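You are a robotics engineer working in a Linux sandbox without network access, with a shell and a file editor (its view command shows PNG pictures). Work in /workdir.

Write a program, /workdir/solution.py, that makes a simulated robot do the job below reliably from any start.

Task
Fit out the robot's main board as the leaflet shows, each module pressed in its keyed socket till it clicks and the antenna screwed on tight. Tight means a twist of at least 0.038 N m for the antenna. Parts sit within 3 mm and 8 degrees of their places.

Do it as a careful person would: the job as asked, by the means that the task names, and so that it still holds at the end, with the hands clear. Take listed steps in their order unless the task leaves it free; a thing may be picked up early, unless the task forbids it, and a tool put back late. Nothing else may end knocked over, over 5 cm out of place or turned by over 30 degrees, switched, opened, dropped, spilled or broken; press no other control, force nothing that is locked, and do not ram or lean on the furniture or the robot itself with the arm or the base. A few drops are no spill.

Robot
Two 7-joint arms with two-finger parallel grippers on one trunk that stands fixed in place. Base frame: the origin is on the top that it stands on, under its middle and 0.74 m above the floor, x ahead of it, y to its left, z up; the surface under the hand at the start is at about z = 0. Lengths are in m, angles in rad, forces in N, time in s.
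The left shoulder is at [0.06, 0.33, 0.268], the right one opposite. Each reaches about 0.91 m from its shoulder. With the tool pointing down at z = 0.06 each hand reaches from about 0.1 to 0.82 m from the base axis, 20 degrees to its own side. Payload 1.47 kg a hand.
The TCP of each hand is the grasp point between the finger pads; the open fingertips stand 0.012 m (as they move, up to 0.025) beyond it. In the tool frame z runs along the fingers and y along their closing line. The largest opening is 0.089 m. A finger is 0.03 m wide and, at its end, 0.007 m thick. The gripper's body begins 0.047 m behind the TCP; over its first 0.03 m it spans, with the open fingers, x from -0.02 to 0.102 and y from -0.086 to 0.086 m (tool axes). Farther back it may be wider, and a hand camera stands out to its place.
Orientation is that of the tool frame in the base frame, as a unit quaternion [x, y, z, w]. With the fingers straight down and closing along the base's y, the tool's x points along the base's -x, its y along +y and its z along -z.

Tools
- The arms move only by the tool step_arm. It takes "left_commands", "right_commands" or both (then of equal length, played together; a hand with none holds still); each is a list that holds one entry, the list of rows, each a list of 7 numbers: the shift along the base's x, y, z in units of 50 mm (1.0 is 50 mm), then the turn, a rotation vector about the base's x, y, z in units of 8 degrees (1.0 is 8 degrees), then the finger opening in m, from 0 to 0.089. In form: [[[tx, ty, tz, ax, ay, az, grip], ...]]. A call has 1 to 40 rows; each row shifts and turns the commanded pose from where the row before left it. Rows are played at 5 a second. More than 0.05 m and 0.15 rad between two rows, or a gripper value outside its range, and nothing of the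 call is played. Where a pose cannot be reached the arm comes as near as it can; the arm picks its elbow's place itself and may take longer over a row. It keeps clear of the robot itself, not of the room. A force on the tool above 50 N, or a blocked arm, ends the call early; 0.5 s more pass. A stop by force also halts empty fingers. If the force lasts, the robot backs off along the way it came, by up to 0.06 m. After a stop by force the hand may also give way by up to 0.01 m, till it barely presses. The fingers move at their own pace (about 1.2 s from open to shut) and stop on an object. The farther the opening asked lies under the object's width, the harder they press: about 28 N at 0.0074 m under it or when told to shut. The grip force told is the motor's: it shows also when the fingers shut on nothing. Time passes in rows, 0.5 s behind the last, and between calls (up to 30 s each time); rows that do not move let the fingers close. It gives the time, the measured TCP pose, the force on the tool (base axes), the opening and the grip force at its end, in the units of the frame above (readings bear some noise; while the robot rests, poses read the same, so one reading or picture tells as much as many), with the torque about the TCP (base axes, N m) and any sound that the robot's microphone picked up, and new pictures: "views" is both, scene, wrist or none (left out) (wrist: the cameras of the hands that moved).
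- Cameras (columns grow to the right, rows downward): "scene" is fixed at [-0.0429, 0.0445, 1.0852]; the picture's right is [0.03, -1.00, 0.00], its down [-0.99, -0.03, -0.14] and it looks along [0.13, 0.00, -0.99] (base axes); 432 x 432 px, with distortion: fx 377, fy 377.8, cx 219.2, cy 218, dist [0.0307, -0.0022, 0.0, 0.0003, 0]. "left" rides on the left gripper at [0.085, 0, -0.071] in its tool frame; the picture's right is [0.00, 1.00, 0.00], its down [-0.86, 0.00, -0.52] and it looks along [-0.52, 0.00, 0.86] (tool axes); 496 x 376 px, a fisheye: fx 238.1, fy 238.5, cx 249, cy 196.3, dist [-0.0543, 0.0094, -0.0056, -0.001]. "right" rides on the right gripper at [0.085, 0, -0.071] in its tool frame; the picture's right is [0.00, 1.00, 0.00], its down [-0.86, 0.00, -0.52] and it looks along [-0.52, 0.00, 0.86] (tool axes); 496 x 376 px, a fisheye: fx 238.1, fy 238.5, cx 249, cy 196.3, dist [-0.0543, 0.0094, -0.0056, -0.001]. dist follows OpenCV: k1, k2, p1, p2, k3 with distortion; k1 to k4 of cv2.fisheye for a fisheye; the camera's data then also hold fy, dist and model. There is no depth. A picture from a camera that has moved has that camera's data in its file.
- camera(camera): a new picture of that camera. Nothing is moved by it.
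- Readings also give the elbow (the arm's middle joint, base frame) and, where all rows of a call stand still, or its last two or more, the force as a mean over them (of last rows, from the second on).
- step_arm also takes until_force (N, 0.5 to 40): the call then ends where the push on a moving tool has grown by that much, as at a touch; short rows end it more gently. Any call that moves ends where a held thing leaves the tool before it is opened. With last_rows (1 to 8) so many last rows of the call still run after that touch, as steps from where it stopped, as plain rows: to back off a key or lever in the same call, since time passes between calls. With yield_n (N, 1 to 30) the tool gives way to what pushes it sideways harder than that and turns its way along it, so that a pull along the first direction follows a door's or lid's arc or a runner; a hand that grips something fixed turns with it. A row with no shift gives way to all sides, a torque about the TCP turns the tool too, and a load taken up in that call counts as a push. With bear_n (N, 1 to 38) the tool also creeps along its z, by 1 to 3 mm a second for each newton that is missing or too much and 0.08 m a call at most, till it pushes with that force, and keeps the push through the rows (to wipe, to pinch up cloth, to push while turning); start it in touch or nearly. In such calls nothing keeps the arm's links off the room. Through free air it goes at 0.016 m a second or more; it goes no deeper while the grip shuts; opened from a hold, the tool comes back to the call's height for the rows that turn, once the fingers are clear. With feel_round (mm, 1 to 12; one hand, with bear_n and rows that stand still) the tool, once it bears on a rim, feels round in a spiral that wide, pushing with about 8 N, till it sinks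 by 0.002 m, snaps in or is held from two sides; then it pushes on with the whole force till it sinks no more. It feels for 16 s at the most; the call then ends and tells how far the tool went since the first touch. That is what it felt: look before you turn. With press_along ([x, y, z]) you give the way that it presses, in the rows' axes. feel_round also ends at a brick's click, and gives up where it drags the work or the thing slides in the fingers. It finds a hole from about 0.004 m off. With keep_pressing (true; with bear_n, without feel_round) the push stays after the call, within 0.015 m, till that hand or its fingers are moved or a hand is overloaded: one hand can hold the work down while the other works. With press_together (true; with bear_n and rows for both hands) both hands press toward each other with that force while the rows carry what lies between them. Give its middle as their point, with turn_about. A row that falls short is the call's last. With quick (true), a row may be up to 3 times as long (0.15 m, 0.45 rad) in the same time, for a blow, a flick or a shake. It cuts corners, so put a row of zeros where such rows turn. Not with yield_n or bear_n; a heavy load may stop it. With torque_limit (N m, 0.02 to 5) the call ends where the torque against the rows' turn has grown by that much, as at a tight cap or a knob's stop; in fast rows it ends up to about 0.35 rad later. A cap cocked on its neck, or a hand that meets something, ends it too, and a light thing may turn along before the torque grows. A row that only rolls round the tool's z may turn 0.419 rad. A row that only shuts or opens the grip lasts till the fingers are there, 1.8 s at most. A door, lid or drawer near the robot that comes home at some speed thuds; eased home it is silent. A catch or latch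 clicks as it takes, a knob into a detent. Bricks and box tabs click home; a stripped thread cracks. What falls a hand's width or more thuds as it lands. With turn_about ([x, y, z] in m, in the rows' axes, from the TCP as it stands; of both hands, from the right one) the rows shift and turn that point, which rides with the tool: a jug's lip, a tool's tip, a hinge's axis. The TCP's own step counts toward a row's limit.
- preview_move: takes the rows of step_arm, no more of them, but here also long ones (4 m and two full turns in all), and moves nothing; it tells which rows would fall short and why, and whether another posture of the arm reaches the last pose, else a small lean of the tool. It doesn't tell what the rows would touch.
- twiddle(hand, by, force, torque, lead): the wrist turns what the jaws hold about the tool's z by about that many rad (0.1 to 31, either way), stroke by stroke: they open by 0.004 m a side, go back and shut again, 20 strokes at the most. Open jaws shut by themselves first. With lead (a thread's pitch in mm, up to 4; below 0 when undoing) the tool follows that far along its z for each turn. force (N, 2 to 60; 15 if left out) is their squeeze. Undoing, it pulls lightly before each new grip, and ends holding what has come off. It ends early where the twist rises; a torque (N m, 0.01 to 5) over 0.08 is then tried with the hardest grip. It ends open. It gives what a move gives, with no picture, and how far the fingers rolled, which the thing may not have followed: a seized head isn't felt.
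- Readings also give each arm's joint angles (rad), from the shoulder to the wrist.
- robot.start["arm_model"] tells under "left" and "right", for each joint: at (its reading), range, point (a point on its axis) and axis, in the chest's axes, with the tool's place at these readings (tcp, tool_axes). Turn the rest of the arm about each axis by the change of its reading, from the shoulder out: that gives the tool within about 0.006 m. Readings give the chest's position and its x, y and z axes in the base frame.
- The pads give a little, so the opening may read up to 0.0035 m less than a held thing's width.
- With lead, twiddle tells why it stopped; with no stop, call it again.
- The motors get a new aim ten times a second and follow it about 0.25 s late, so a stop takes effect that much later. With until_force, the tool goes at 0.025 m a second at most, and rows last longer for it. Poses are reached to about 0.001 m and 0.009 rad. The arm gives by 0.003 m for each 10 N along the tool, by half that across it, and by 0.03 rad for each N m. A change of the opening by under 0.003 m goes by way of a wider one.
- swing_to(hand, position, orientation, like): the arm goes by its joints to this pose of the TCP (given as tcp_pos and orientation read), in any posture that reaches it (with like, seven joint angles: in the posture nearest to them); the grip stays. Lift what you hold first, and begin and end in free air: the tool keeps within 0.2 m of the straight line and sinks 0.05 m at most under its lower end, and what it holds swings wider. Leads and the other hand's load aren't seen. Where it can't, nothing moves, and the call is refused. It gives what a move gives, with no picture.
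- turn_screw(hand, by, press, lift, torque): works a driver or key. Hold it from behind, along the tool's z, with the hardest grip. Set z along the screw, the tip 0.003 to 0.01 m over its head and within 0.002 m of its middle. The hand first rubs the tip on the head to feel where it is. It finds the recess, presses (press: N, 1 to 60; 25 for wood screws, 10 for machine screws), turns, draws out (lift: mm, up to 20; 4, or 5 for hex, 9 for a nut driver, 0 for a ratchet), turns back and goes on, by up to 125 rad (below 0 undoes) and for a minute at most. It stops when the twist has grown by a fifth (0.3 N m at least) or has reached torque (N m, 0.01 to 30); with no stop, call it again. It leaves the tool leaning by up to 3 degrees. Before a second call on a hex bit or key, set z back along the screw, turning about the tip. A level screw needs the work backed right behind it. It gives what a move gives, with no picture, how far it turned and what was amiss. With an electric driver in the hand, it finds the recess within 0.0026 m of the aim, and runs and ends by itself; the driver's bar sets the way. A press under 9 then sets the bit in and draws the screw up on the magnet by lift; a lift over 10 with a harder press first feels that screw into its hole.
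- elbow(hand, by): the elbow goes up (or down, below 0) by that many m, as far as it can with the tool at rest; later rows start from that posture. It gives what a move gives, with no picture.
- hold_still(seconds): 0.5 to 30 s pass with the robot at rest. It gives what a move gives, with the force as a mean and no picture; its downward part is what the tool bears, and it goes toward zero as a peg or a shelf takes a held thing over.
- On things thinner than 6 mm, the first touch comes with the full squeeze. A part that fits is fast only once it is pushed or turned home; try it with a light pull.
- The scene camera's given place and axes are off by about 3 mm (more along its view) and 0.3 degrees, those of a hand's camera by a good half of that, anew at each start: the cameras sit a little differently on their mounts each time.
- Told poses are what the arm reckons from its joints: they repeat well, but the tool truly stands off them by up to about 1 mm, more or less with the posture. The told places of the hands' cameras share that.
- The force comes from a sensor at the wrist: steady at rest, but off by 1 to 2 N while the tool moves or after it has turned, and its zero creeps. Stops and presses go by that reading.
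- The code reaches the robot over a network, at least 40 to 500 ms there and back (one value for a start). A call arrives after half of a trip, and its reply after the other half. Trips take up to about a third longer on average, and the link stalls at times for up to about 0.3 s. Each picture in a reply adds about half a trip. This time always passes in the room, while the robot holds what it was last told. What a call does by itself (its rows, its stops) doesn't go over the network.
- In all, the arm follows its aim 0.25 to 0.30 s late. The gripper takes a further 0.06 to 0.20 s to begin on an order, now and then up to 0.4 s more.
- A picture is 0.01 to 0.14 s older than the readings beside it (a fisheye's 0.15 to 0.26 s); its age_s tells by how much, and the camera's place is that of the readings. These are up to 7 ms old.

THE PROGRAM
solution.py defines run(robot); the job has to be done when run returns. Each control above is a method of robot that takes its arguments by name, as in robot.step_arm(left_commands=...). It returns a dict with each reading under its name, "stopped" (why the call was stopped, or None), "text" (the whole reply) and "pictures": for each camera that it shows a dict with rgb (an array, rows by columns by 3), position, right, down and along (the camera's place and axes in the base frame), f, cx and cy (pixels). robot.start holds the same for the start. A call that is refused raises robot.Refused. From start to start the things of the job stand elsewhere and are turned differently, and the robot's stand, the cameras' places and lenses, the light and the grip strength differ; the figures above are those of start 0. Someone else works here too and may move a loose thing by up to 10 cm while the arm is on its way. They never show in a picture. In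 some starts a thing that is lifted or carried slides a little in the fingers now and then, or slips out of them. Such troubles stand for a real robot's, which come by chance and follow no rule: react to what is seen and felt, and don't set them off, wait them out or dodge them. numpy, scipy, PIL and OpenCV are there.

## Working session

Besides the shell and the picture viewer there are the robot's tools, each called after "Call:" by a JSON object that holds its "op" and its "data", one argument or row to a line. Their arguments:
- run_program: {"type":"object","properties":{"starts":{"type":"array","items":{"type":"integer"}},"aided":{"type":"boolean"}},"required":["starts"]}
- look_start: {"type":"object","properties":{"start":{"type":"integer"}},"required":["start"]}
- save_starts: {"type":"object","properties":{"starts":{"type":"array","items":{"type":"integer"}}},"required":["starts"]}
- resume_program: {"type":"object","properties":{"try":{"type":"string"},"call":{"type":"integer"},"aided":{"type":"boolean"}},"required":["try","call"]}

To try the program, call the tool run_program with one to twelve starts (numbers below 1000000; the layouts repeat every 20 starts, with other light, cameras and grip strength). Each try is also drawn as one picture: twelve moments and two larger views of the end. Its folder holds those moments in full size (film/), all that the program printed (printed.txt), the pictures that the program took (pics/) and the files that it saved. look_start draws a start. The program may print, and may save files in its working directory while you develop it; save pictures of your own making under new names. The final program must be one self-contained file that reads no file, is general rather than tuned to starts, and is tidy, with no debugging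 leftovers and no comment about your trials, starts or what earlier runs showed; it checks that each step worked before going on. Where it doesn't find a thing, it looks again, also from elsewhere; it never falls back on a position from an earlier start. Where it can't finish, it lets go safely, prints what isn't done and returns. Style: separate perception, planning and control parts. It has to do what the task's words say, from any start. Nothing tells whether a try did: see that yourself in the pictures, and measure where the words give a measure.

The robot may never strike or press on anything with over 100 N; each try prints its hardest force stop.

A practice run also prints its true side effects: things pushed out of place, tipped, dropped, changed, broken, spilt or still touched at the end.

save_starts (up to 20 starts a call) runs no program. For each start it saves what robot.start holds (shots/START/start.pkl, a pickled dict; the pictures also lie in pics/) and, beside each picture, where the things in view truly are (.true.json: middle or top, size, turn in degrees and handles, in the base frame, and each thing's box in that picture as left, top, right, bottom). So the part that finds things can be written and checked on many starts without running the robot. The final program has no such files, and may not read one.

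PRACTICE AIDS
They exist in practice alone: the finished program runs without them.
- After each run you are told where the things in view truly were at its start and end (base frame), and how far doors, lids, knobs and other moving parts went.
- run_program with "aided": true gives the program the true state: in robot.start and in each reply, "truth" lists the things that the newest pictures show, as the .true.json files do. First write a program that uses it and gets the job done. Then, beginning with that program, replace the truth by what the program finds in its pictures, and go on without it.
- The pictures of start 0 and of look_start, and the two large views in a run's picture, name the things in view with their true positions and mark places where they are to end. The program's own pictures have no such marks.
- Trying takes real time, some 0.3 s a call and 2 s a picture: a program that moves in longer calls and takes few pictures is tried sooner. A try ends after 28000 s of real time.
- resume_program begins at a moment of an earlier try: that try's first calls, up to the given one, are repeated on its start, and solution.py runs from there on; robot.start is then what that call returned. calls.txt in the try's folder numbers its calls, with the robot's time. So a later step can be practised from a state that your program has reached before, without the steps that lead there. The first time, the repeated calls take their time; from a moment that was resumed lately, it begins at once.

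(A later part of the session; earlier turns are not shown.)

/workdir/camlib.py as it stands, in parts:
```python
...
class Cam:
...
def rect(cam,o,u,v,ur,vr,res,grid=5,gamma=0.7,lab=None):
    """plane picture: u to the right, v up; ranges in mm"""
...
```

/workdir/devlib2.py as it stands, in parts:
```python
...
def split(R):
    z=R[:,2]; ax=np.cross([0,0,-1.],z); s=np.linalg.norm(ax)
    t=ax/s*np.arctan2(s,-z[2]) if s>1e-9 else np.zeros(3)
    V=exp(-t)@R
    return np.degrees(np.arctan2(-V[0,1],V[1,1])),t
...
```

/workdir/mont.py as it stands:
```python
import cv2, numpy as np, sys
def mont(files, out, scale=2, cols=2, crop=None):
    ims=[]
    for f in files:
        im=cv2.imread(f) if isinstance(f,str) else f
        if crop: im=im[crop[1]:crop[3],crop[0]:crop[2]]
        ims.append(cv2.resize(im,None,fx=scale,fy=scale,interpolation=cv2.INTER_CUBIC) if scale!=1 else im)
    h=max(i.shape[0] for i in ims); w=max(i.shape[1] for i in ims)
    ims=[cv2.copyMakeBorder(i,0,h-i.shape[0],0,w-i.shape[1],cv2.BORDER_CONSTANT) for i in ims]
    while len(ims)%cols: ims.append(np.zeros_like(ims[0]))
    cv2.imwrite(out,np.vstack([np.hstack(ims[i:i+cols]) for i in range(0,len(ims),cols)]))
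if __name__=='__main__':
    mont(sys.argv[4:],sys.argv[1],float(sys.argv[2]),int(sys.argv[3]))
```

```bash
cd /workdir; grep wall runs/012_start*/printed.txt; head -42 runs/012_start0/printed.txt | cut -c1-330; grep -A0 -E "^(q|elbow|swing)" runs/012_start9/printed.txt | cut -c1-250; python3 mont.py v/m.png 1.3 3 runs/012_start9/pics/*_right.png
```

```text
runs/012_start0/printed.txt:wall 1798003620.7033937
runs/012_start0/printed.txt:wall end 1798003681.2345212
runs/012_start3/printed.txt:wall 1798003620.641153
runs/012_start3/printed.txt:wall end 1798003679.3796446
runs/012_start9/printed.txt:wall 1798003619.566571
runs/012_start9/printed.txt:wall end 1798003675.8490798
wall 1798003620.7033937
arrive (array([ 0.1,  0.2, -0.4]), array([ 0.06,  0.1 , -0.  ]))
 rest (array([0.2, 0.1, 0.1]), array([0.21, 0.14, 0.16]))
 rest (array([0.2, 0.1, 0. ]), array([0.21, 0.14, 0.16]))
 corr (array([0. , 0.2, 0. ]), array([-0.23, -0.4 , -0.26]))
 rest (array([0.1, 0.2, 0. ]), array([-0.23, -0.4 , -0.26]))
 corr (array([ 0.5, -0.1, -0.1]), array([0.21, 0.14, 0.16]))
arrive (array([-1.1,  0.6,  0.1]), array([-0.26,  0.02,  0.1 ]))
 rest (array([-0.9,  0.1,  0.3]), array([-0.04,  0.16,  0.1 ]))
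 rest (array([-0.8,  0.1,  0.3]), array([-0.2 ,  0.11,  0.1 ]))
 corr (array([ 0.4, -0.1, -0.9]), array([-0.04,  0.16,  0.1 ]))
 rest (array([ 0.3, -0.1, -0.9]), array([-0.04,  0.16,  0.1 ]))
 corr (array([0.2, 0.1, 0.4]), array([-0.04,  0.16,  0.1 ]))
arrive (array([-0.4,  0.3,  0.2]), array([-0.17, -0.3 , -0.51]))
 rest (array([-0.5,  0.1,  0.2]), array([-0.13, -0.45, -0.41]))
 rest (array([-0.5,  0.1,  0.2]), array([-0.13, -0.45, -0.41]))
 corr (array([ 0.5, -0.8,  0.3]), array([0.47, 0.13, 0.1 ]))
 rest (array([ 0.5, -0.7,  0.3]), array([0.47, 0.13, 0.1 ]))
 corr (array([-0.5,  0.3, -0.8]), array([-0.1 ,  0.06,  0.16]))
arrive (array([ 0.2, -0.2,  0. ]), array([ 0.24,  0.27, -0.41]))
 rest (array([ 0.2, -0.2,  0. ]), array([ 0.14,  0.21, -0.25]))
 rest (array([ 0.2, -0.2,  0. ]), array([ 0.14,  0.21, -0.25]))
 corr (array([ 0.2, -0.1,  0. ]), array([-0.44, -0.39, -0.1 ]))
 rest (array([ 0.1, -0.1, -0.1]), array([-0.44, -0.39, -0.25]))
 corr (array([ 0.2, -0.2, -0.1]), array([0.04, 0.16, 0.26]))
q [ 0.885  0.051  0.033  2.065 -0.003  1.023 -0.126] [0.101, -0.277, 0.558] 45.1
elbow [ 0.885  0.051  0.033  2.065 -0.003  1.023 -0.126] [0.101, -0.277, 0.558] 46.2 [0.35  0.049 0.2  ] 0.6255805492401123 ['right hand out of reach, approached as far as the arm can: row 1']
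swing [ 0.917  0.051  0.     2.065  0.     1.023 -0.126] [ 0.885  0.051  0.033  2.065 -0.003  1.023 -0.126] [0.101, -0.277, 0.558] 48.1 [0.35  0.049 0.2  ] 0.8895890712738037 []
  go? right [0.05 0.17 0.15] [0.081 0.119 0.14 ] [ 1.211 -0.087  0.339  2.499 -0.159  0.471  0.478] ['right hand out of reach, approached as far as the arm can: row 15 (row 15: the arm would meet the other arm; short by 0.012 m and 0.07 rad)']
[0.16, 0, 0.03] ['stopped', 'text', 'every row is in reach', 'truth', 'pictures'] every row is in reach 0.2183208465576172
[0.13, 0, 0.03] ['stopped', 'text', 'every row is in reach', 'truth', 'pictures'] every row is in reach 0.23497462272644043
[0.11, 0, 0.03] ['stopped', 'text', 'right hand would fall short', 'truth', 'pictures'] right hand would fall short: row 2 (row 2: the arm would meet the robot's body; short by 0.025 m and 0.0 rad; no clear posture reaches the last pose from here; it does with the tool turned by [0.0, 0.524, 0.0] rad about the base axes) 0.55054
[0.09, 0, 0.03] ['stopped', 'text', 'right hand would fall short', 'truth', 'pictures'] right hand would fall short: row 2 (row 2: the arm would meet the robot's body; short by 0.069 m and 0.0 rad; no clear posture reaches the last pose from here) 1.043806552886963
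[0.06, 0, 0.03] ['stopped', 'text', 'right hand would fall short', 'truth', 'pictures'] right hand would fall short: row 2 (row 2: the arm would meet the robot's body; short by 0.178 m and 0.0 rad; no clear posture reaches the last pose from here) 0.5238044261932373
[0, 0, 0.03] ['stopped', 'text', 'right hand would fall short', 'truth', 'pictures'] right hand would fall short: row 1, 2 (row 1: the arm would meet the robot's body; short by 0.036 m and 0.0 rad; no clear posture reaches the last pose from here) 0.5919697284698486
[0, 0, 0.3] ['stopped', 'text', 'right hand would fall short', 'truth', 'pictures'] right hand would fall short: row 1, 2 (row 1: the arm would meet the robot's body; short by 0.036 m and 0.0 rad; no clear posture reaches the last pose from here) 0.46910643577575684
[0, 0.1, 0.03] ['stopped', 'text', 'right hand would fall short', 'truth', 'pictures'] right hand would fall short: row 1, 2 (row 1: the arm would meet the other arm; short by 0.027 m and 0.0 rad; another posture of the arm reaches the last pose) 0.535456657409668
[0.06, 0.2, 0.03] ['stopped', 'text', 'right hand would fall short', 'truth', 'pictures'] right hand would fall short: row 1, 2 (row 1: the arm would meet the other arm; short by 0.096 m and 0.0 rad; no clear posture reaches the last pose from here; it does with the tool turned by [0.367, 0.367, 0.0] rad about the base axes) 0.6
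[0.15, 0.3, 0.03] ['stopped', 'text', 'right hand would fall short', 'truth', 'pictures'] right hand would fall short: row 1, 2 (row 1: the arm would meet the other arm; short by 0.1 m and 0.0 rad; no clear posture reaches the last pose from here) 0.6845252513885498
[0.06, 0.33, 0.1] ['stopped', 'text', 'right hand would fall short', 'truth', 'pictures'] right hand would fall short: row 1, 2 (row 1: the arm would meet the other arm; short by 0.175 m and 0.0 rad; no clear posture reaches the last pose from here) 0.6313672065734863
wall end 1798003681.2345212
q [ 0.829  0.056  0.093  2.058 -0.01   1.031 -0.12 ] [0.103, -0.276, 0.5578] 39.6
elbow [ 0.829  0.056  0.093  2.058 -0.01   1.031 -0.12 ] [0.103, -0.276, 0.5578] 40.5 [0.35  0.049 0.2  ] 1.1130247116088867 ['right hand out of reach, approached as far as the arm can: row 1']
swing [ 0.917  0.056  0.     2.058  0.     1.031 -0.12 ] [ 0.829  0.056  0.093  2.058 -0.01   1.031 -0.12 ] [0.103, -0.276, 0.5578] 42.1 [0.35  0.049 0.2  ] 1.007511854171753 []
```

View /workdir/v/m.png

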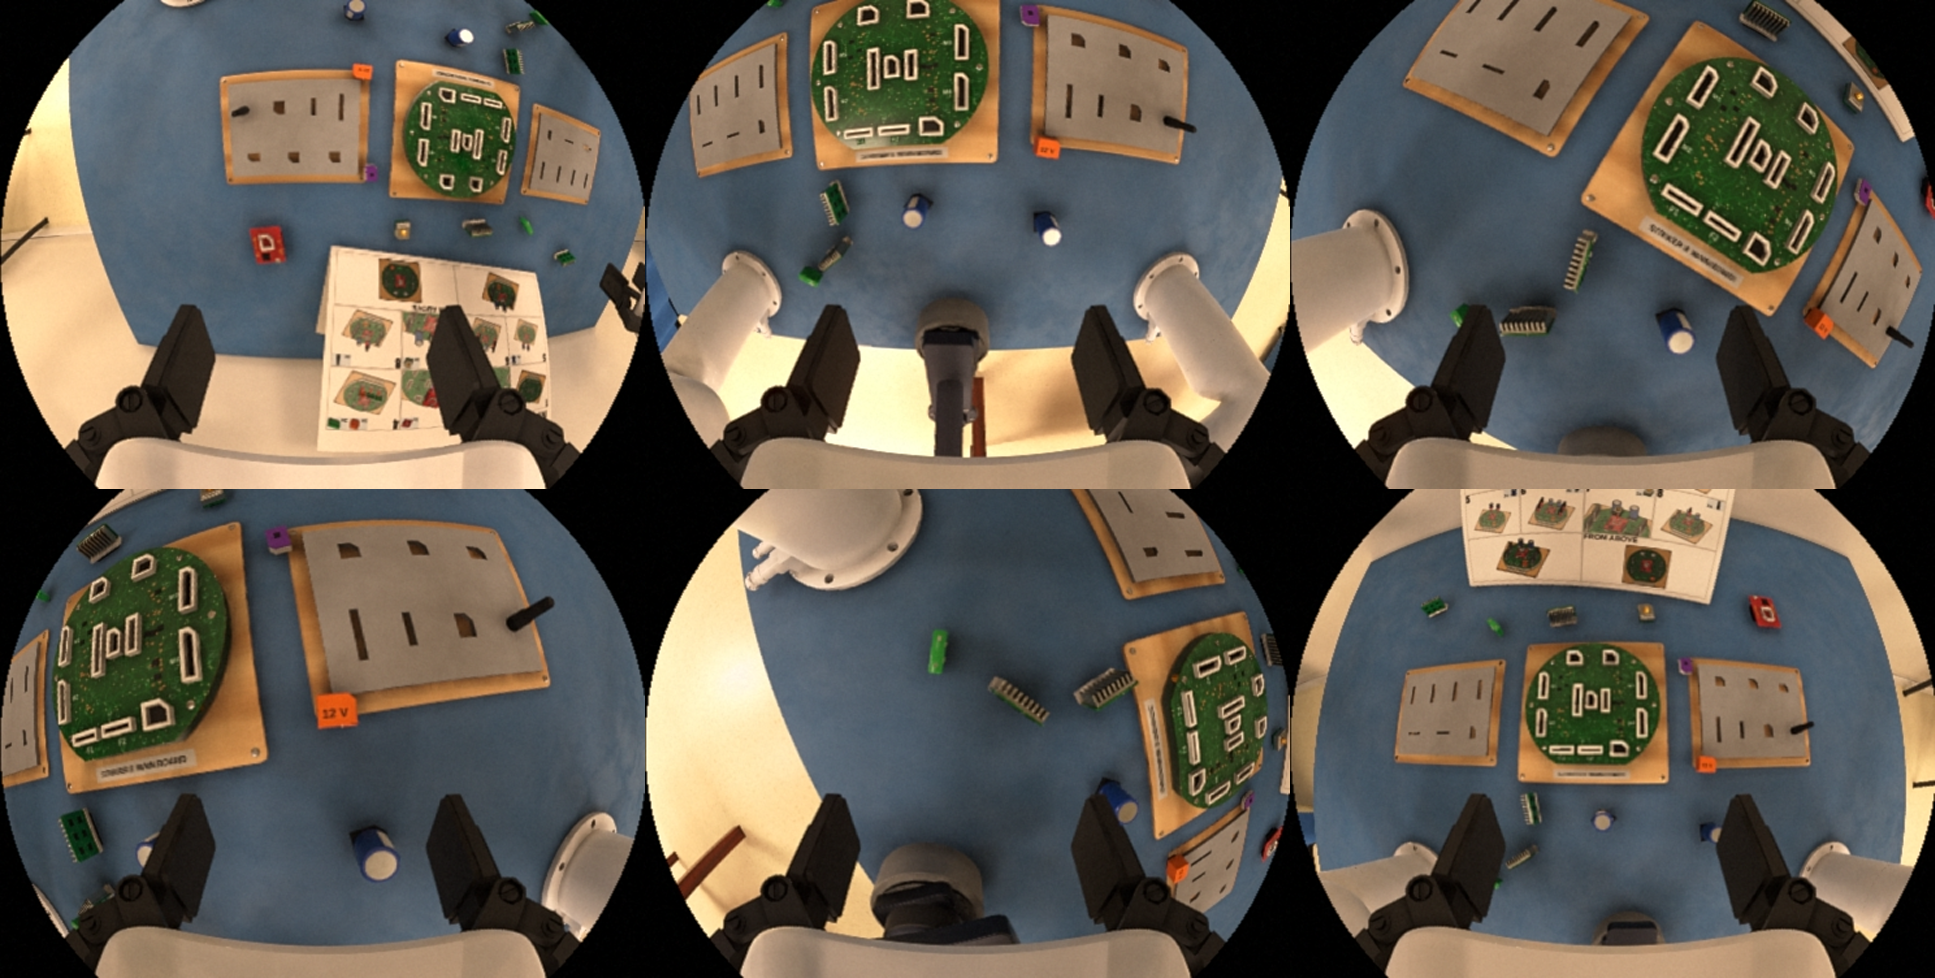

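```bash
cd /workdir; cat > t.py <<'E'
import pickle,numpy as np,cv2
from camlib import *; from mont import mont
ims=[]
for s,(o,u,v,ur,vr) in [(15,((0,0,0),(1,0,0),(0,0,1),(-200,200),(-20,350))),(18,((0,0,0),(1,0,0),(0,0,1),(-200,200),(-20,350))),(13,((0,0,0),(1,0,0),(0,0,1),(-200,200),(-20,350))),
   (12,((0.06,-0.33,0),(1,0,0),(0,0,1),(-200,200),(-20,350))),(15,((0.06,0.33,0),(1,0,0),(0,0,1),(-200,200),(-20,350))),(8,((0,0,0.1),(1,0,0),(0,1,0),(-200,200),(-185,185)))]:
    d=pickle.load(open(f'shots/{s}/start.pkl','rb'))
    ims.append(rect(Cam(d['pictures']['scene']),o,u,v,ur,vr,1.5,grid=20,lab=40))
mont(ims,'v/m.png',1,3)
d=pickle.load(open('runs/012_start9/log.pkl','rb'))
print({k:v for k,v in d[0][4].items() if k!='rgb'},d[0][1],d[0][2])
E
python3 t.py
```

```text
{'position': array([ 0.3063, -0.0202,  0.3206]), 'right': array([ 0.0031, -1.    ,  0.0033]), 'down': array([-0.8568, -0.001 ,  0.5156]), 'along': array([-0.5156, -0.0043, -0.8568]), 'f': 238.1, 'cx': 249.0, 'cy': 196.3, 'fy': 238.5, 'dist': array([-0.0543,  0.0094, -0.0056, -0.001 ]), 'model': 'fisheye', 'age_s': 0.162} [ 0.2206 -0.0197  0.2494] [[ 0.999996    0.00199599  0.00200399]
 [ 0.00200399 -0.99999    -0.00399798]
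 [ 0.00199599  0.00400198 -0.99999   ]]
```

View /workdir/v/m.png

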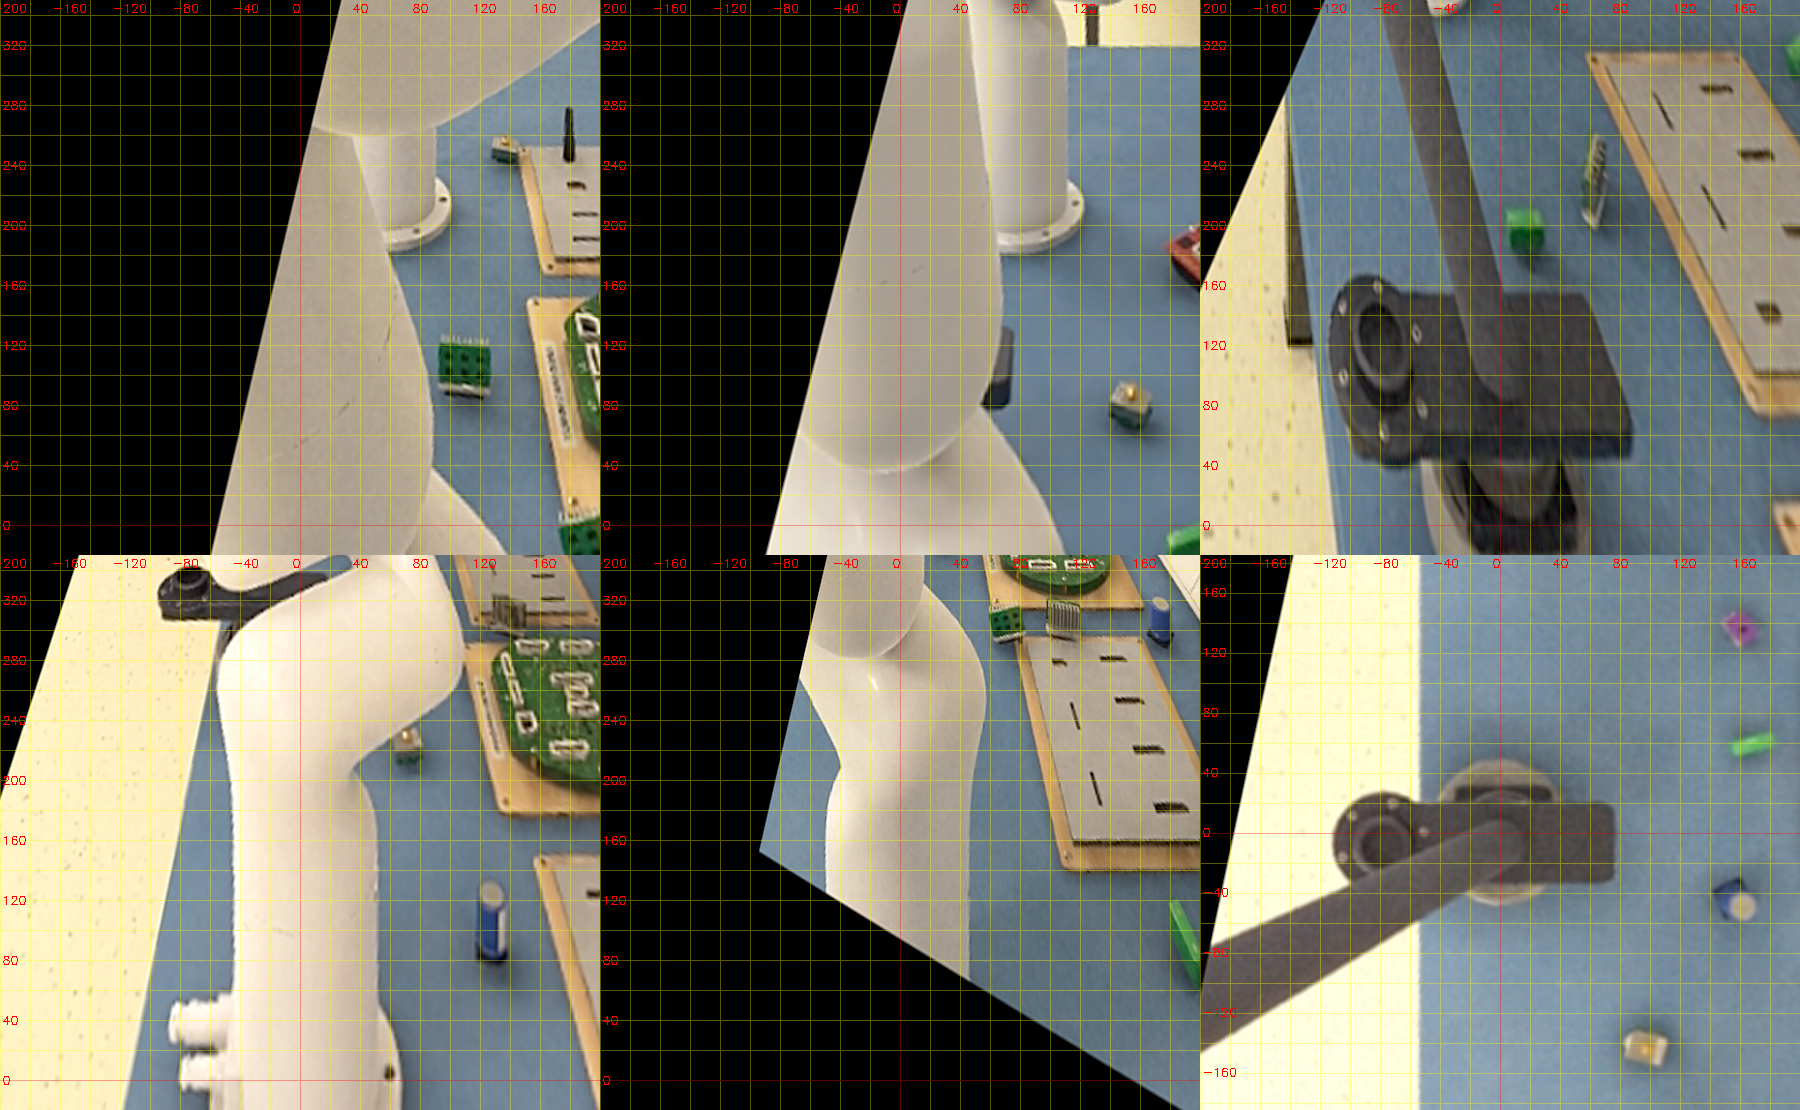

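```bash
cd /workdir
python3 - <<'E'
import pickle,numpy as np
from scipy.spatial.transform import Rotation as Rot
np.set_printoptions(precision=4,suppress=True,linewidth=200)
for s in range(0,20,3):
    d=pickle.load(open(f'/workdir/shots/{s}/start.pkl','rb'))
    for a in('left','right'):
        p=d['pictures'][a]; R=Rot.from_quat(d[a+'_orientation']).as_matrix()
        print(s,a,R.T@(p['position']-np.array(d[a+'_tcp_pos'])),R.T@p['right'],R.T@p['along'],p['f'],p['cx'],p['cy'])
E
```

```text
0 left [ 0.0841 -0.0001 -0.0717] [0.0001 1.     0.0011] [-0.5172 -0.0009  0.8559] 238.1 249.0 196.3
0 right [ 0.0858  0.0005 -0.0709] [-0.0005  1.      0.0008] [-0.5171 -0.001   0.8559] 238.1 249.0 196.3
3 left [ 0.0842  0.0001 -0.0715] [0.0003 1.     0.0009] [-0.5173 -0.0006  0.8559] 238.1 249.0 196.3
3 right [ 0.0855 -0.0003 -0.0713] [-0.0003  1.      0.0002] [-0.5172 -0.0003  0.8558] 238.1 249.0 196.3
6 left [ 0.0845  0.0003 -0.0716] [-0.0027  1.      0.0025] [-0.5169 -0.0035  0.856 ] 238.1 249.0 196.3
6 right [ 0.0858 -0.0004 -0.0709] [-0.0022  1.      0.0012] [-0.5165 -0.0022  0.8563] 238.1 249.0 196.3
9 left [ 0.0857  0.0009 -0.0721] [-0.      1.      0.0007] [-0.5177 -0.0006  0.8555] 238.1 249.0 196.3
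9 right [ 0.0848 -0.0003 -0.0709] [0.0012 1.     0.0014] [-0.5179 -0.0006  0.8554] 238.1 249.0 196.3
12 left [ 0.0843 -0.0006 -0.0716] [-0.0009  1.      0.0006] [-0.5178 -0.0009  0.8555] 238.1 249.0 196.3
12 right [ 0.0856  0.0004 -0.0709] [-0.0012  1.      0.0008] [-0.5171 -0.0013  0.8559] 238.1 249.0 196.3
15 left [ 0.0847  0.0003 -0.0718] [ 0.0003  1.     -0.002 ] [-0.5174  0.0019  0.8557] 238.1 249.0 196.3
15 right [ 0.0856 -0.0007 -0.0709] [-0.0003  1.     -0.001 ] [-0.5173  0.0008  0.8558] 238.1 249.0 196.3
18 left [ 0.0846 -0.0005 -0.0717] [ 0.0007  1.     -0.0001] [-0.5169  0.0004  0.8561] 238.1 249.0 196.3
18 right [ 0.0853  0.0003 -0.0708] [ 0.0009  1.     -0.0012] [-0.5174  0.0015  0.8558] 238.1 249.0 196.3
```

```bash
cd /workdir; python3 - <<'E'
import pickle,numpy as np,cv2
from camlib import *; from mont import mont
L=pickle.load(open('runs/008_start9/log.pkl','rb'))
print([(e[0]) for e in L][:12])
ims=[]
for e in L[:8]:
    pass
c=np.array([0.33,0.05,0.0325])
ims=[rect(Cam(e[-1]),c,(0,-1,0),(1,0,0),(-110,110),(-110,110),4.2,grid=10,lab=20) for e in (L[0],L[4])]
mont(ims,'v/m.png',1,2)
E
```

```text
['board', 'board', 'board', 'board', 'board', 'board', 'board', 'board', 'gyro module pre', 'gyro module held', 'gyro module hover', 'gyro module done']
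```

View /workdir/v/m.png

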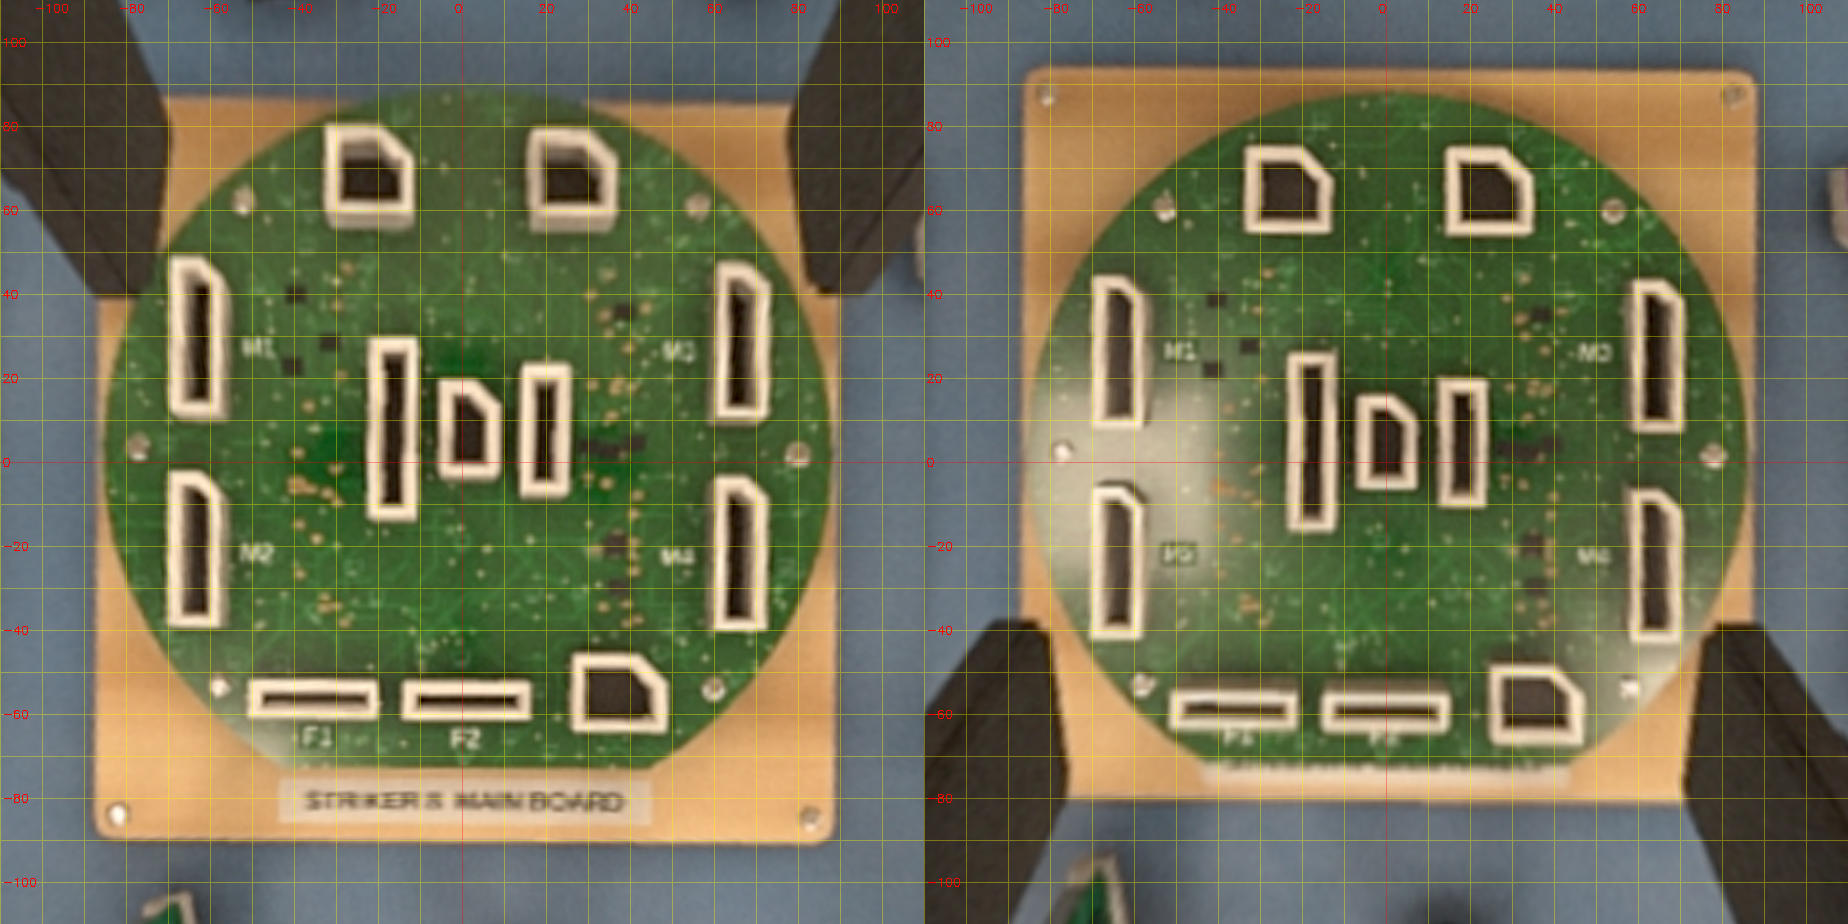

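```bash
cd /workdir; python3 - <<'E'
import pickle,numpy as np
np.set_printoptions(precision=2,suppress=True,linewidth=200)
for f in('012_start9','012_start0','009_start9'):
    L=pickle.load(open(f'runs/{f}/log.pkl','rb'))
    for e in L[:12]:
        p=e[-1]; R=e[2]; print(f,e[0],1000*R.T@(p['position']-e[1]),1000*R.T@p['right'],1000*R.T@p['along'])
E
```

```text
012_start9 pole [ 85.84   0.96 -71.03] [   1.1  1000.01    0.7 ] [-517.32   -0.16  855.78]
012_start9 pole [ 85.25   1.31 -71.14] [  1.98 999.96  -0.21] [-516.21    1.19  856.47]
012_start9 pole [ 85.7    0.48 -70.64] [ -0.53 999.96   0.84] [-515.76   -0.98  856.73]
012_start9 pole [ 84.93   0.83 -71.26] [  0.88 999.98   0.61] [-517.16   -0.06  855.93]
012_start9 pole [ 86.12   0.73 -70.29] [   0.19 1000.01    0.96] [-517.66   -0.67  855.64]
012_start0 pole [ 84.5   -0.26 -71.2 ] [  -0.2 1000.    -0.5] [-518.      0.29  855.4 ]
012_start0 pole [ 84.49  -0.69 -70.71] [  0.45 999.99  -1.39] [-517.68    1.42  855.57]
012_start0 pole [ 84.55  -0.08 -71.33] [   1.35 1000.01   -0.17] [-516.97    0.78  855.98]
012_start0 pole [ 85.07  -0.94 -70.74] [  0.96 999.97  -0.71] [-517.73    1.07  855.54]
012_start0 pole [ 84.77  -0.58 -71.23] [   1.47 1000.01    0.03] [-518.49    0.83  855.01]
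009_start9 radio hover [ 85.38   0.71 -71.01] [   1.38 1000.01   -0.7 ] [-516.07    1.22  856.52]
009_start9 radio done [ 85.93   0.81 -70.98] [   1.11 1000.01    0.4 ] [-517.94    0.2   855.41]
009_start9 antenna hover [ 84.27  -0.66 -70.97] [   1.27 1000.01    1.05] [-516.49   -0.25  856.32]
009_start9 antenna touch [ 84.47  -0.9  -70.87] [   0.83 1000.06    1.15] [-516.8    -0.58  856.22]
009_start9 antenna feel [ 84.77  -1.07 -71.01] [   0.95 1000.      0.75] [-517.52   -0.13  855.68]
009_start9 antenna turned [ 85.75  -0.86 -71.09] [   1.65 1000.03   -0.52] [-516.08    1.34  856.49]
```

```bash
cd /workdir; python3 - <<'E'
import pickle,numpy as np
from devlib2 import split
np.set_printoptions(precision=2,suppress=True,linewidth=200)
for f in('012_start9','012_start0','012_start3','009_start9','008_start9'):
    L=pickle.load(open(f'runs/{f}/log.pkl','rb'))
    for e in L[:16]:
        p=e[-1]; R=e[2]; print(f,e[0],e[1],'%.0f'%split(R)[0],1000*(p['position']-e[1]-R@[0.085,0,-0.071]))
E
```

```text
012_start9 pole [ 0.22 -0.02  0.25] -180 [ 0.84 -0.95  0.03]
012_start9 pole [0.2  0.1  0.15] -150 [ 0.82 -1.05  0.2 ]
012_start9 pole [ 0.2  -0.08  0.1 ] 170 [ 0.69 -0.61  0.04]
012_start9 pole [0.08 0.12 0.14] -111 [ 0.72 -0.43  0.25]
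012_start9 pole [0.2  0.02 0.3 ] -180 [ 1.31 -0.73  0.17]
012_start0 pole [ 0.22 -0.02  0.25] -180 [-0.5   0.26  0.2 ]
012_start0 pole [0.2  0.1  0.15] -150 [-0.68  0.41 -0.45]
012_start0 pole [ 0.2  -0.08  0.1 ] 170 [-0.53  0.17  0.06]
012_start0 pole [0.08 0.12 0.14] -111 [-0.82  0.47 -0.24]
012_start0 pole [0.2  0.02 0.3 ] -180 [-0.32  0.58  0.03]
012_start3 pole [ 0.22 -0.02  0.25] -180 [-0.64 -0.24  0.17]
012_start3 pole [0.2  0.1  0.15] -150 [-0.64 -0.13 -0.31]
012_start3 pole [ 0.2  -0.08  0.1 ] 170 [-0.29 -0.1   0.11]
012_start3 pole [0.08 0.12 0.14] -110 [-0.61  0.29  0.05]
012_start3 pole [0.2  0.02 0.3 ] -180 [-0.31 -0.23  0.32]
009_start9 radio hover [0.34 0.05 0.09] 180 [ 0.38 -0.71  0.01]
009_start9 radio done [0.34 0.05 0.13] 180 [ 0.93 -0.82 -0.01]
009_start9 antenna hover [0.34 0.05 0.11] 20 [ 0.91 -0.37 -0.03]
009_start9 antenna touch [0.34 0.05 0.1 ] 20 [ 0.81 -0.67 -0.13]
009_start9 antenna feel [0.34 0.05 0.1 ] 20 [ 0.58 -0.93  0.04]
009_start9 antenna turned [0.34 0.05 0.1 ] 100 [ 0.97 -0.59  0.12]
008_start9 board [0.35 0.05 0.11] -0 [ 0.74 -1.13  0.2 ]
008_start9 board [0.35 0.05 0.07] -0 [ 0.52 -0.69 -0.24]
008_start9 board [0.33 0.03 0.11] -90 [ 0.77 -0.8   0.15]
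008_start9 board [0.33 0.03 0.07] -90 [ 0.88 -0.5   0.18]
008_start9 board [0.31 0.05 0.11] 180 [ 0.97 -0.35  0.25]
008_start9 board [0.31 0.05 0.07] -180 [ 0.52 -0.34  0.24]
008_start9 board [0.33 0.07 0.11] 90 [ 0.69 -0.73  0.1 ]
008_start9 board [0.33 0.07 0.08] 90 [ 0.56 -0.7   0.28]
008_start9 gyro module pre [ 0.39 -0.08  0.04] -175 [ 0.73 -0.83 -0.24]
008_start9 gyro module held [ 0.39 -0.08  0.13] -175 [ 0.8  -0.14  0.15]
008_start9 gyro module hover [0.33 0.05 0.07] -0 [ 0.54 -0.84 -0.13]
008_start9 gyro module done [0.33 0.05 0.13] 0 [ 0.3  -0.83 -0.1 ]
008_start9 processor board pre [ 0.5  -0.23  0.04] -175 [ 0.61 -0.96  0.29]
008_start9 processor board held [ 0.5  -0.23  0.13] -175 [ 0.83 -1.07  0.  ]
008_start9 processor board hover [0.33 0.05 0.07] 0 [ 0.72 -0.58  0.21]
008_start9 processor board done [0.33 0.05 0.13] 0 [ 0.7  -0.61  0.1 ]
```

```bash
mkdir -p /workdir/src; cd /workdir
cat > src/00_head.py <<'E'
"""Fit out the main board: twelve modules pressed into their sockets, then the antenna screwed on.

The file has five parts: geometry, models (what the things look like), perception (where they
are), planning (how to get at them) and control (doing it, and checking that it is done).
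Lengths are in metres and angles in radians, except in the model tables, which are in mm.
"""
import functools
import itertools
import math
import re
from dataclasses import dataclass, field

import cv2
import numpy as np
from scipy import ndimage
from scipy.spatial import ConvexHull

cv2.setNumThreads(1)
E
cat > src/10_geometry.py <<'E'
# ======================================================================================
# Geometry
# ======================================================================================

MM = 1e-3
DEG = math.pi / 180
X, Y, Z = np.eye(3)
POINTING_DOWN = np.diag([-1.0, 1.0, -1.0])


def norm(v):
    return float(np.linalg.norm(v))


def unit(v):
    v = np.asarray(v, float)
    return v / (np.linalg.norm(v, axis=-1, keepdims=True) + 1e-12)


def wrap(angle):
    return (angle + math.pi) % (2 * math.pi) - math.pi


def rotation(vector):
    return cv2.Rodrigues(np.asarray(vector, float))[0]


def rotation_vector(R):
    sine = np.array([R[2, 1] - R[1, 2], R[0, 2] - R[2, 0], R[1, 0] - R[0, 1]]) / 2
    angle = math.atan2(norm(sine), (np.trace(R) - 1) / 2)
    if angle > 3.0:
        return cv2.Rodrigues(R)[0].ravel()
    return unit(sine) * angle


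def swing(a, b):
    """The shortest turn, as a rotation vector, that takes direction a to direction b."""
    axis = np.cross(a, b)
    if norm(axis) < 1e-9:
        return np.zeros(3) if a @ b > 0 else unit(np.cross(a, X if abs(a[0]) < 0.9 else Y)) * math.pi
    return unit(axis) * math.atan2(norm(axis), a @ b)


def angle_between(a, b):
    return math.acos(np.clip(unit(a) @ unit(b), -1, 1))


class Pose:
    """A rigid motion. Call it on points; chain poses with @."""

    def __init__(self, R=None, p=(0, 0, 0)):
        self.R = np.eye(3) if R is None else np.asarray(R, float)
        self.p = np.asarray(p, float)

    @staticmethod
    def flat(x, y, yaw, z=0.0):
        return Pose(rotation(Z * yaw), (x, y, z))

    @staticmethod
    def from_reading(position, quaternion):
        q = unit(quaternion)
        return Pose(rotation(unit(q[:3]) * 2 * math.atan2(norm(q[:3]), q[3])), position)

    def __call__(self, points):
        return np.asarray(points) @ self.R.T + self.p

    def __matmul__(self, other):
        return Pose(self.R @ other.R, self(other.p))

    @property
    def inverse(self):
        return Pose(self.R.T, -self.p @ self.R)

    @property
    def yaw(self):
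        return math.atan2(self.R[1, 0] - self.R[0, 1], self.R[0, 0] + self.R[1, 1])

    def shifted(self, shift):
        return Pose(self.R, self.p + shift)

    def turned(self, vector, about):
        R = rotation(vector)
        return Pose(R @ self.R, about + R @ (self.p - about))

    def angle_to(self, other):
        return norm(rotation_vector(other.R @ self.R.T))


def tool_rotation(yaw, lean=(0, 0, 0)):
    """The tool turned by yaw about the vertical, then leant by a level rotation vector."""
    return rotation(lean) @ rotation(Z * yaw) @ POINTING_DOWN


def yaw_and_lean(R):
    lean = swing(-Z, R[:, 2])
    return Pose(rotation(-lean) @ R @ POINTING_DOWN).yaw, lean


class Block:
    """An obstacle: a box whose edges along its z are rounded, up to a full cylinder."""

    def __init__(self, pose, half, rounding=0.0):
        self.pose, self.half, self.rounding = pose, np.asarray(half, float), rounding
        self.reach = norm(self.half)

    @staticmethod
    def between(low, high, rounding=0.0):
        low, high = np.array(low) * MM, np.array(high) * MM
        return Block(Pose(p=(low + high) / 2), (high - low) / 2, rounding * MM)

    @staticmethod
    def rod(a, b, radius):
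        a, b = np.asarray(a, float), np.asarray(b, float)
        pose = Pose(rotation(swing(Z, unit(b - a))), (a + b) / 2)
        return Block(pose, (radius, radius, norm(b - a) / 2), radius)

    def placed(self, pose):
        return Block(pose @ self.pose, self.half, self.rounding)

    def distance(self, points):
        """Signed distance of each point from the block's surface."""
        over = np.abs((points - self.pose.p) @ self.pose.R) - self.half
        x, y, z = over[..., 0] + self.rounding, over[..., 1] + self.rounding, over[..., 2]
        side = np.hypot(np.maximum(x, 0), np.maximum(y, 0)) + np.minimum(np.maximum(x, y), 0) - self.rounding
        return np.hypot(np.maximum(side, 0), np.maximum(z, 0)) + np.minimum(np.maximum(side, z), 0)


class Cloud:
    """Small spheres that stand for a moving body in collision checks."""

    def __init__(self, points, radii):
        self.points = np.asarray(points, float).reshape(-1, 3)
        self.radii = np.broadcast_to(radii, len(self.points)).astype(float)

    @staticmethod
    def joined(clouds):
        return Cloud(np.vstack([c.points for c in clouds]), np.concatenate([c.radii for c in clouds]))

    @staticmethod
    def box(low, high, spacing, radius=0.0):
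        """Spheres on the surface of a box given in mm."""
        low, high = np.array(low, float) + radius, np.array(high, float) - radius
        axes = [np.linspace(a, b, int(math.ceil(abs(b - a) / spacing)) + 1) for a, b in zip(low, high)]
        points = np.array(list(itertools.product(*axes)))
        outer = (np.isclose(points, low) | np.isclose(points, high)).any(axis=1)
        return Cloud(points[outer] * MM, radius * MM)

    def placed(self, pose):
        return Cloud(pose(self.points), self.radii)

    def clearance(self, blocks, enough=0.05):
        """The smallest gap to any block, or `enough` if all are farther than that."""
        middle = self.points.mean(axis=0)
        reach = np.linalg.norm(self.points - middle, axis=1).max() + self.radii.max()
        gap = enough
        for block in blocks:
            if norm(block.pose.p - middle) - reach - block.reach < gap:
                gap = min(gap, float((block.distance(self.points) - self.radii).min()))
        return gap

    @property
    def lowest(self):
        return float((self.points[:, 2] - self.radii).min())
E
cat > build.py <<'E'
import glob,sys
src='\n\n'.join(open(f).read().rstrip('\n')+'\n' for f in sorted(glob.glob('/workdir/src/*.py')))
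open('/workdir/core.py','w').write(src)
if 'final' in sys.argv: open('/workdir/solution.py','w').write(src)
print(src.count('\n'),'lines')
E
python3 - <<'E'
import pickle,numpy as np,cv2
import sys; sys.path.insert(0,'/workdir')
from camlib import *; from mont import mont
L=pickle.load(open('/workdir/runs/012_start9/log.pkl','rb'))
c=np.array([0.33,0.05,0.0])
ims=[rect(Cam(L[4][-1]),c+[0,0,0.004],(0,-1,0),(1,0,0),(-360,360),(-120,120),2.4,grid=10,lab=40),rect(Cam(L[0][-1]),c+[0,0,0.010],(0,-1,0),(1,0,0),(-360,360),(-120,120),2.4,grid=10,lab=40)]
mont(ims,'/workdir/v/m.png',1,1)
E
```

```text
(no output)
```

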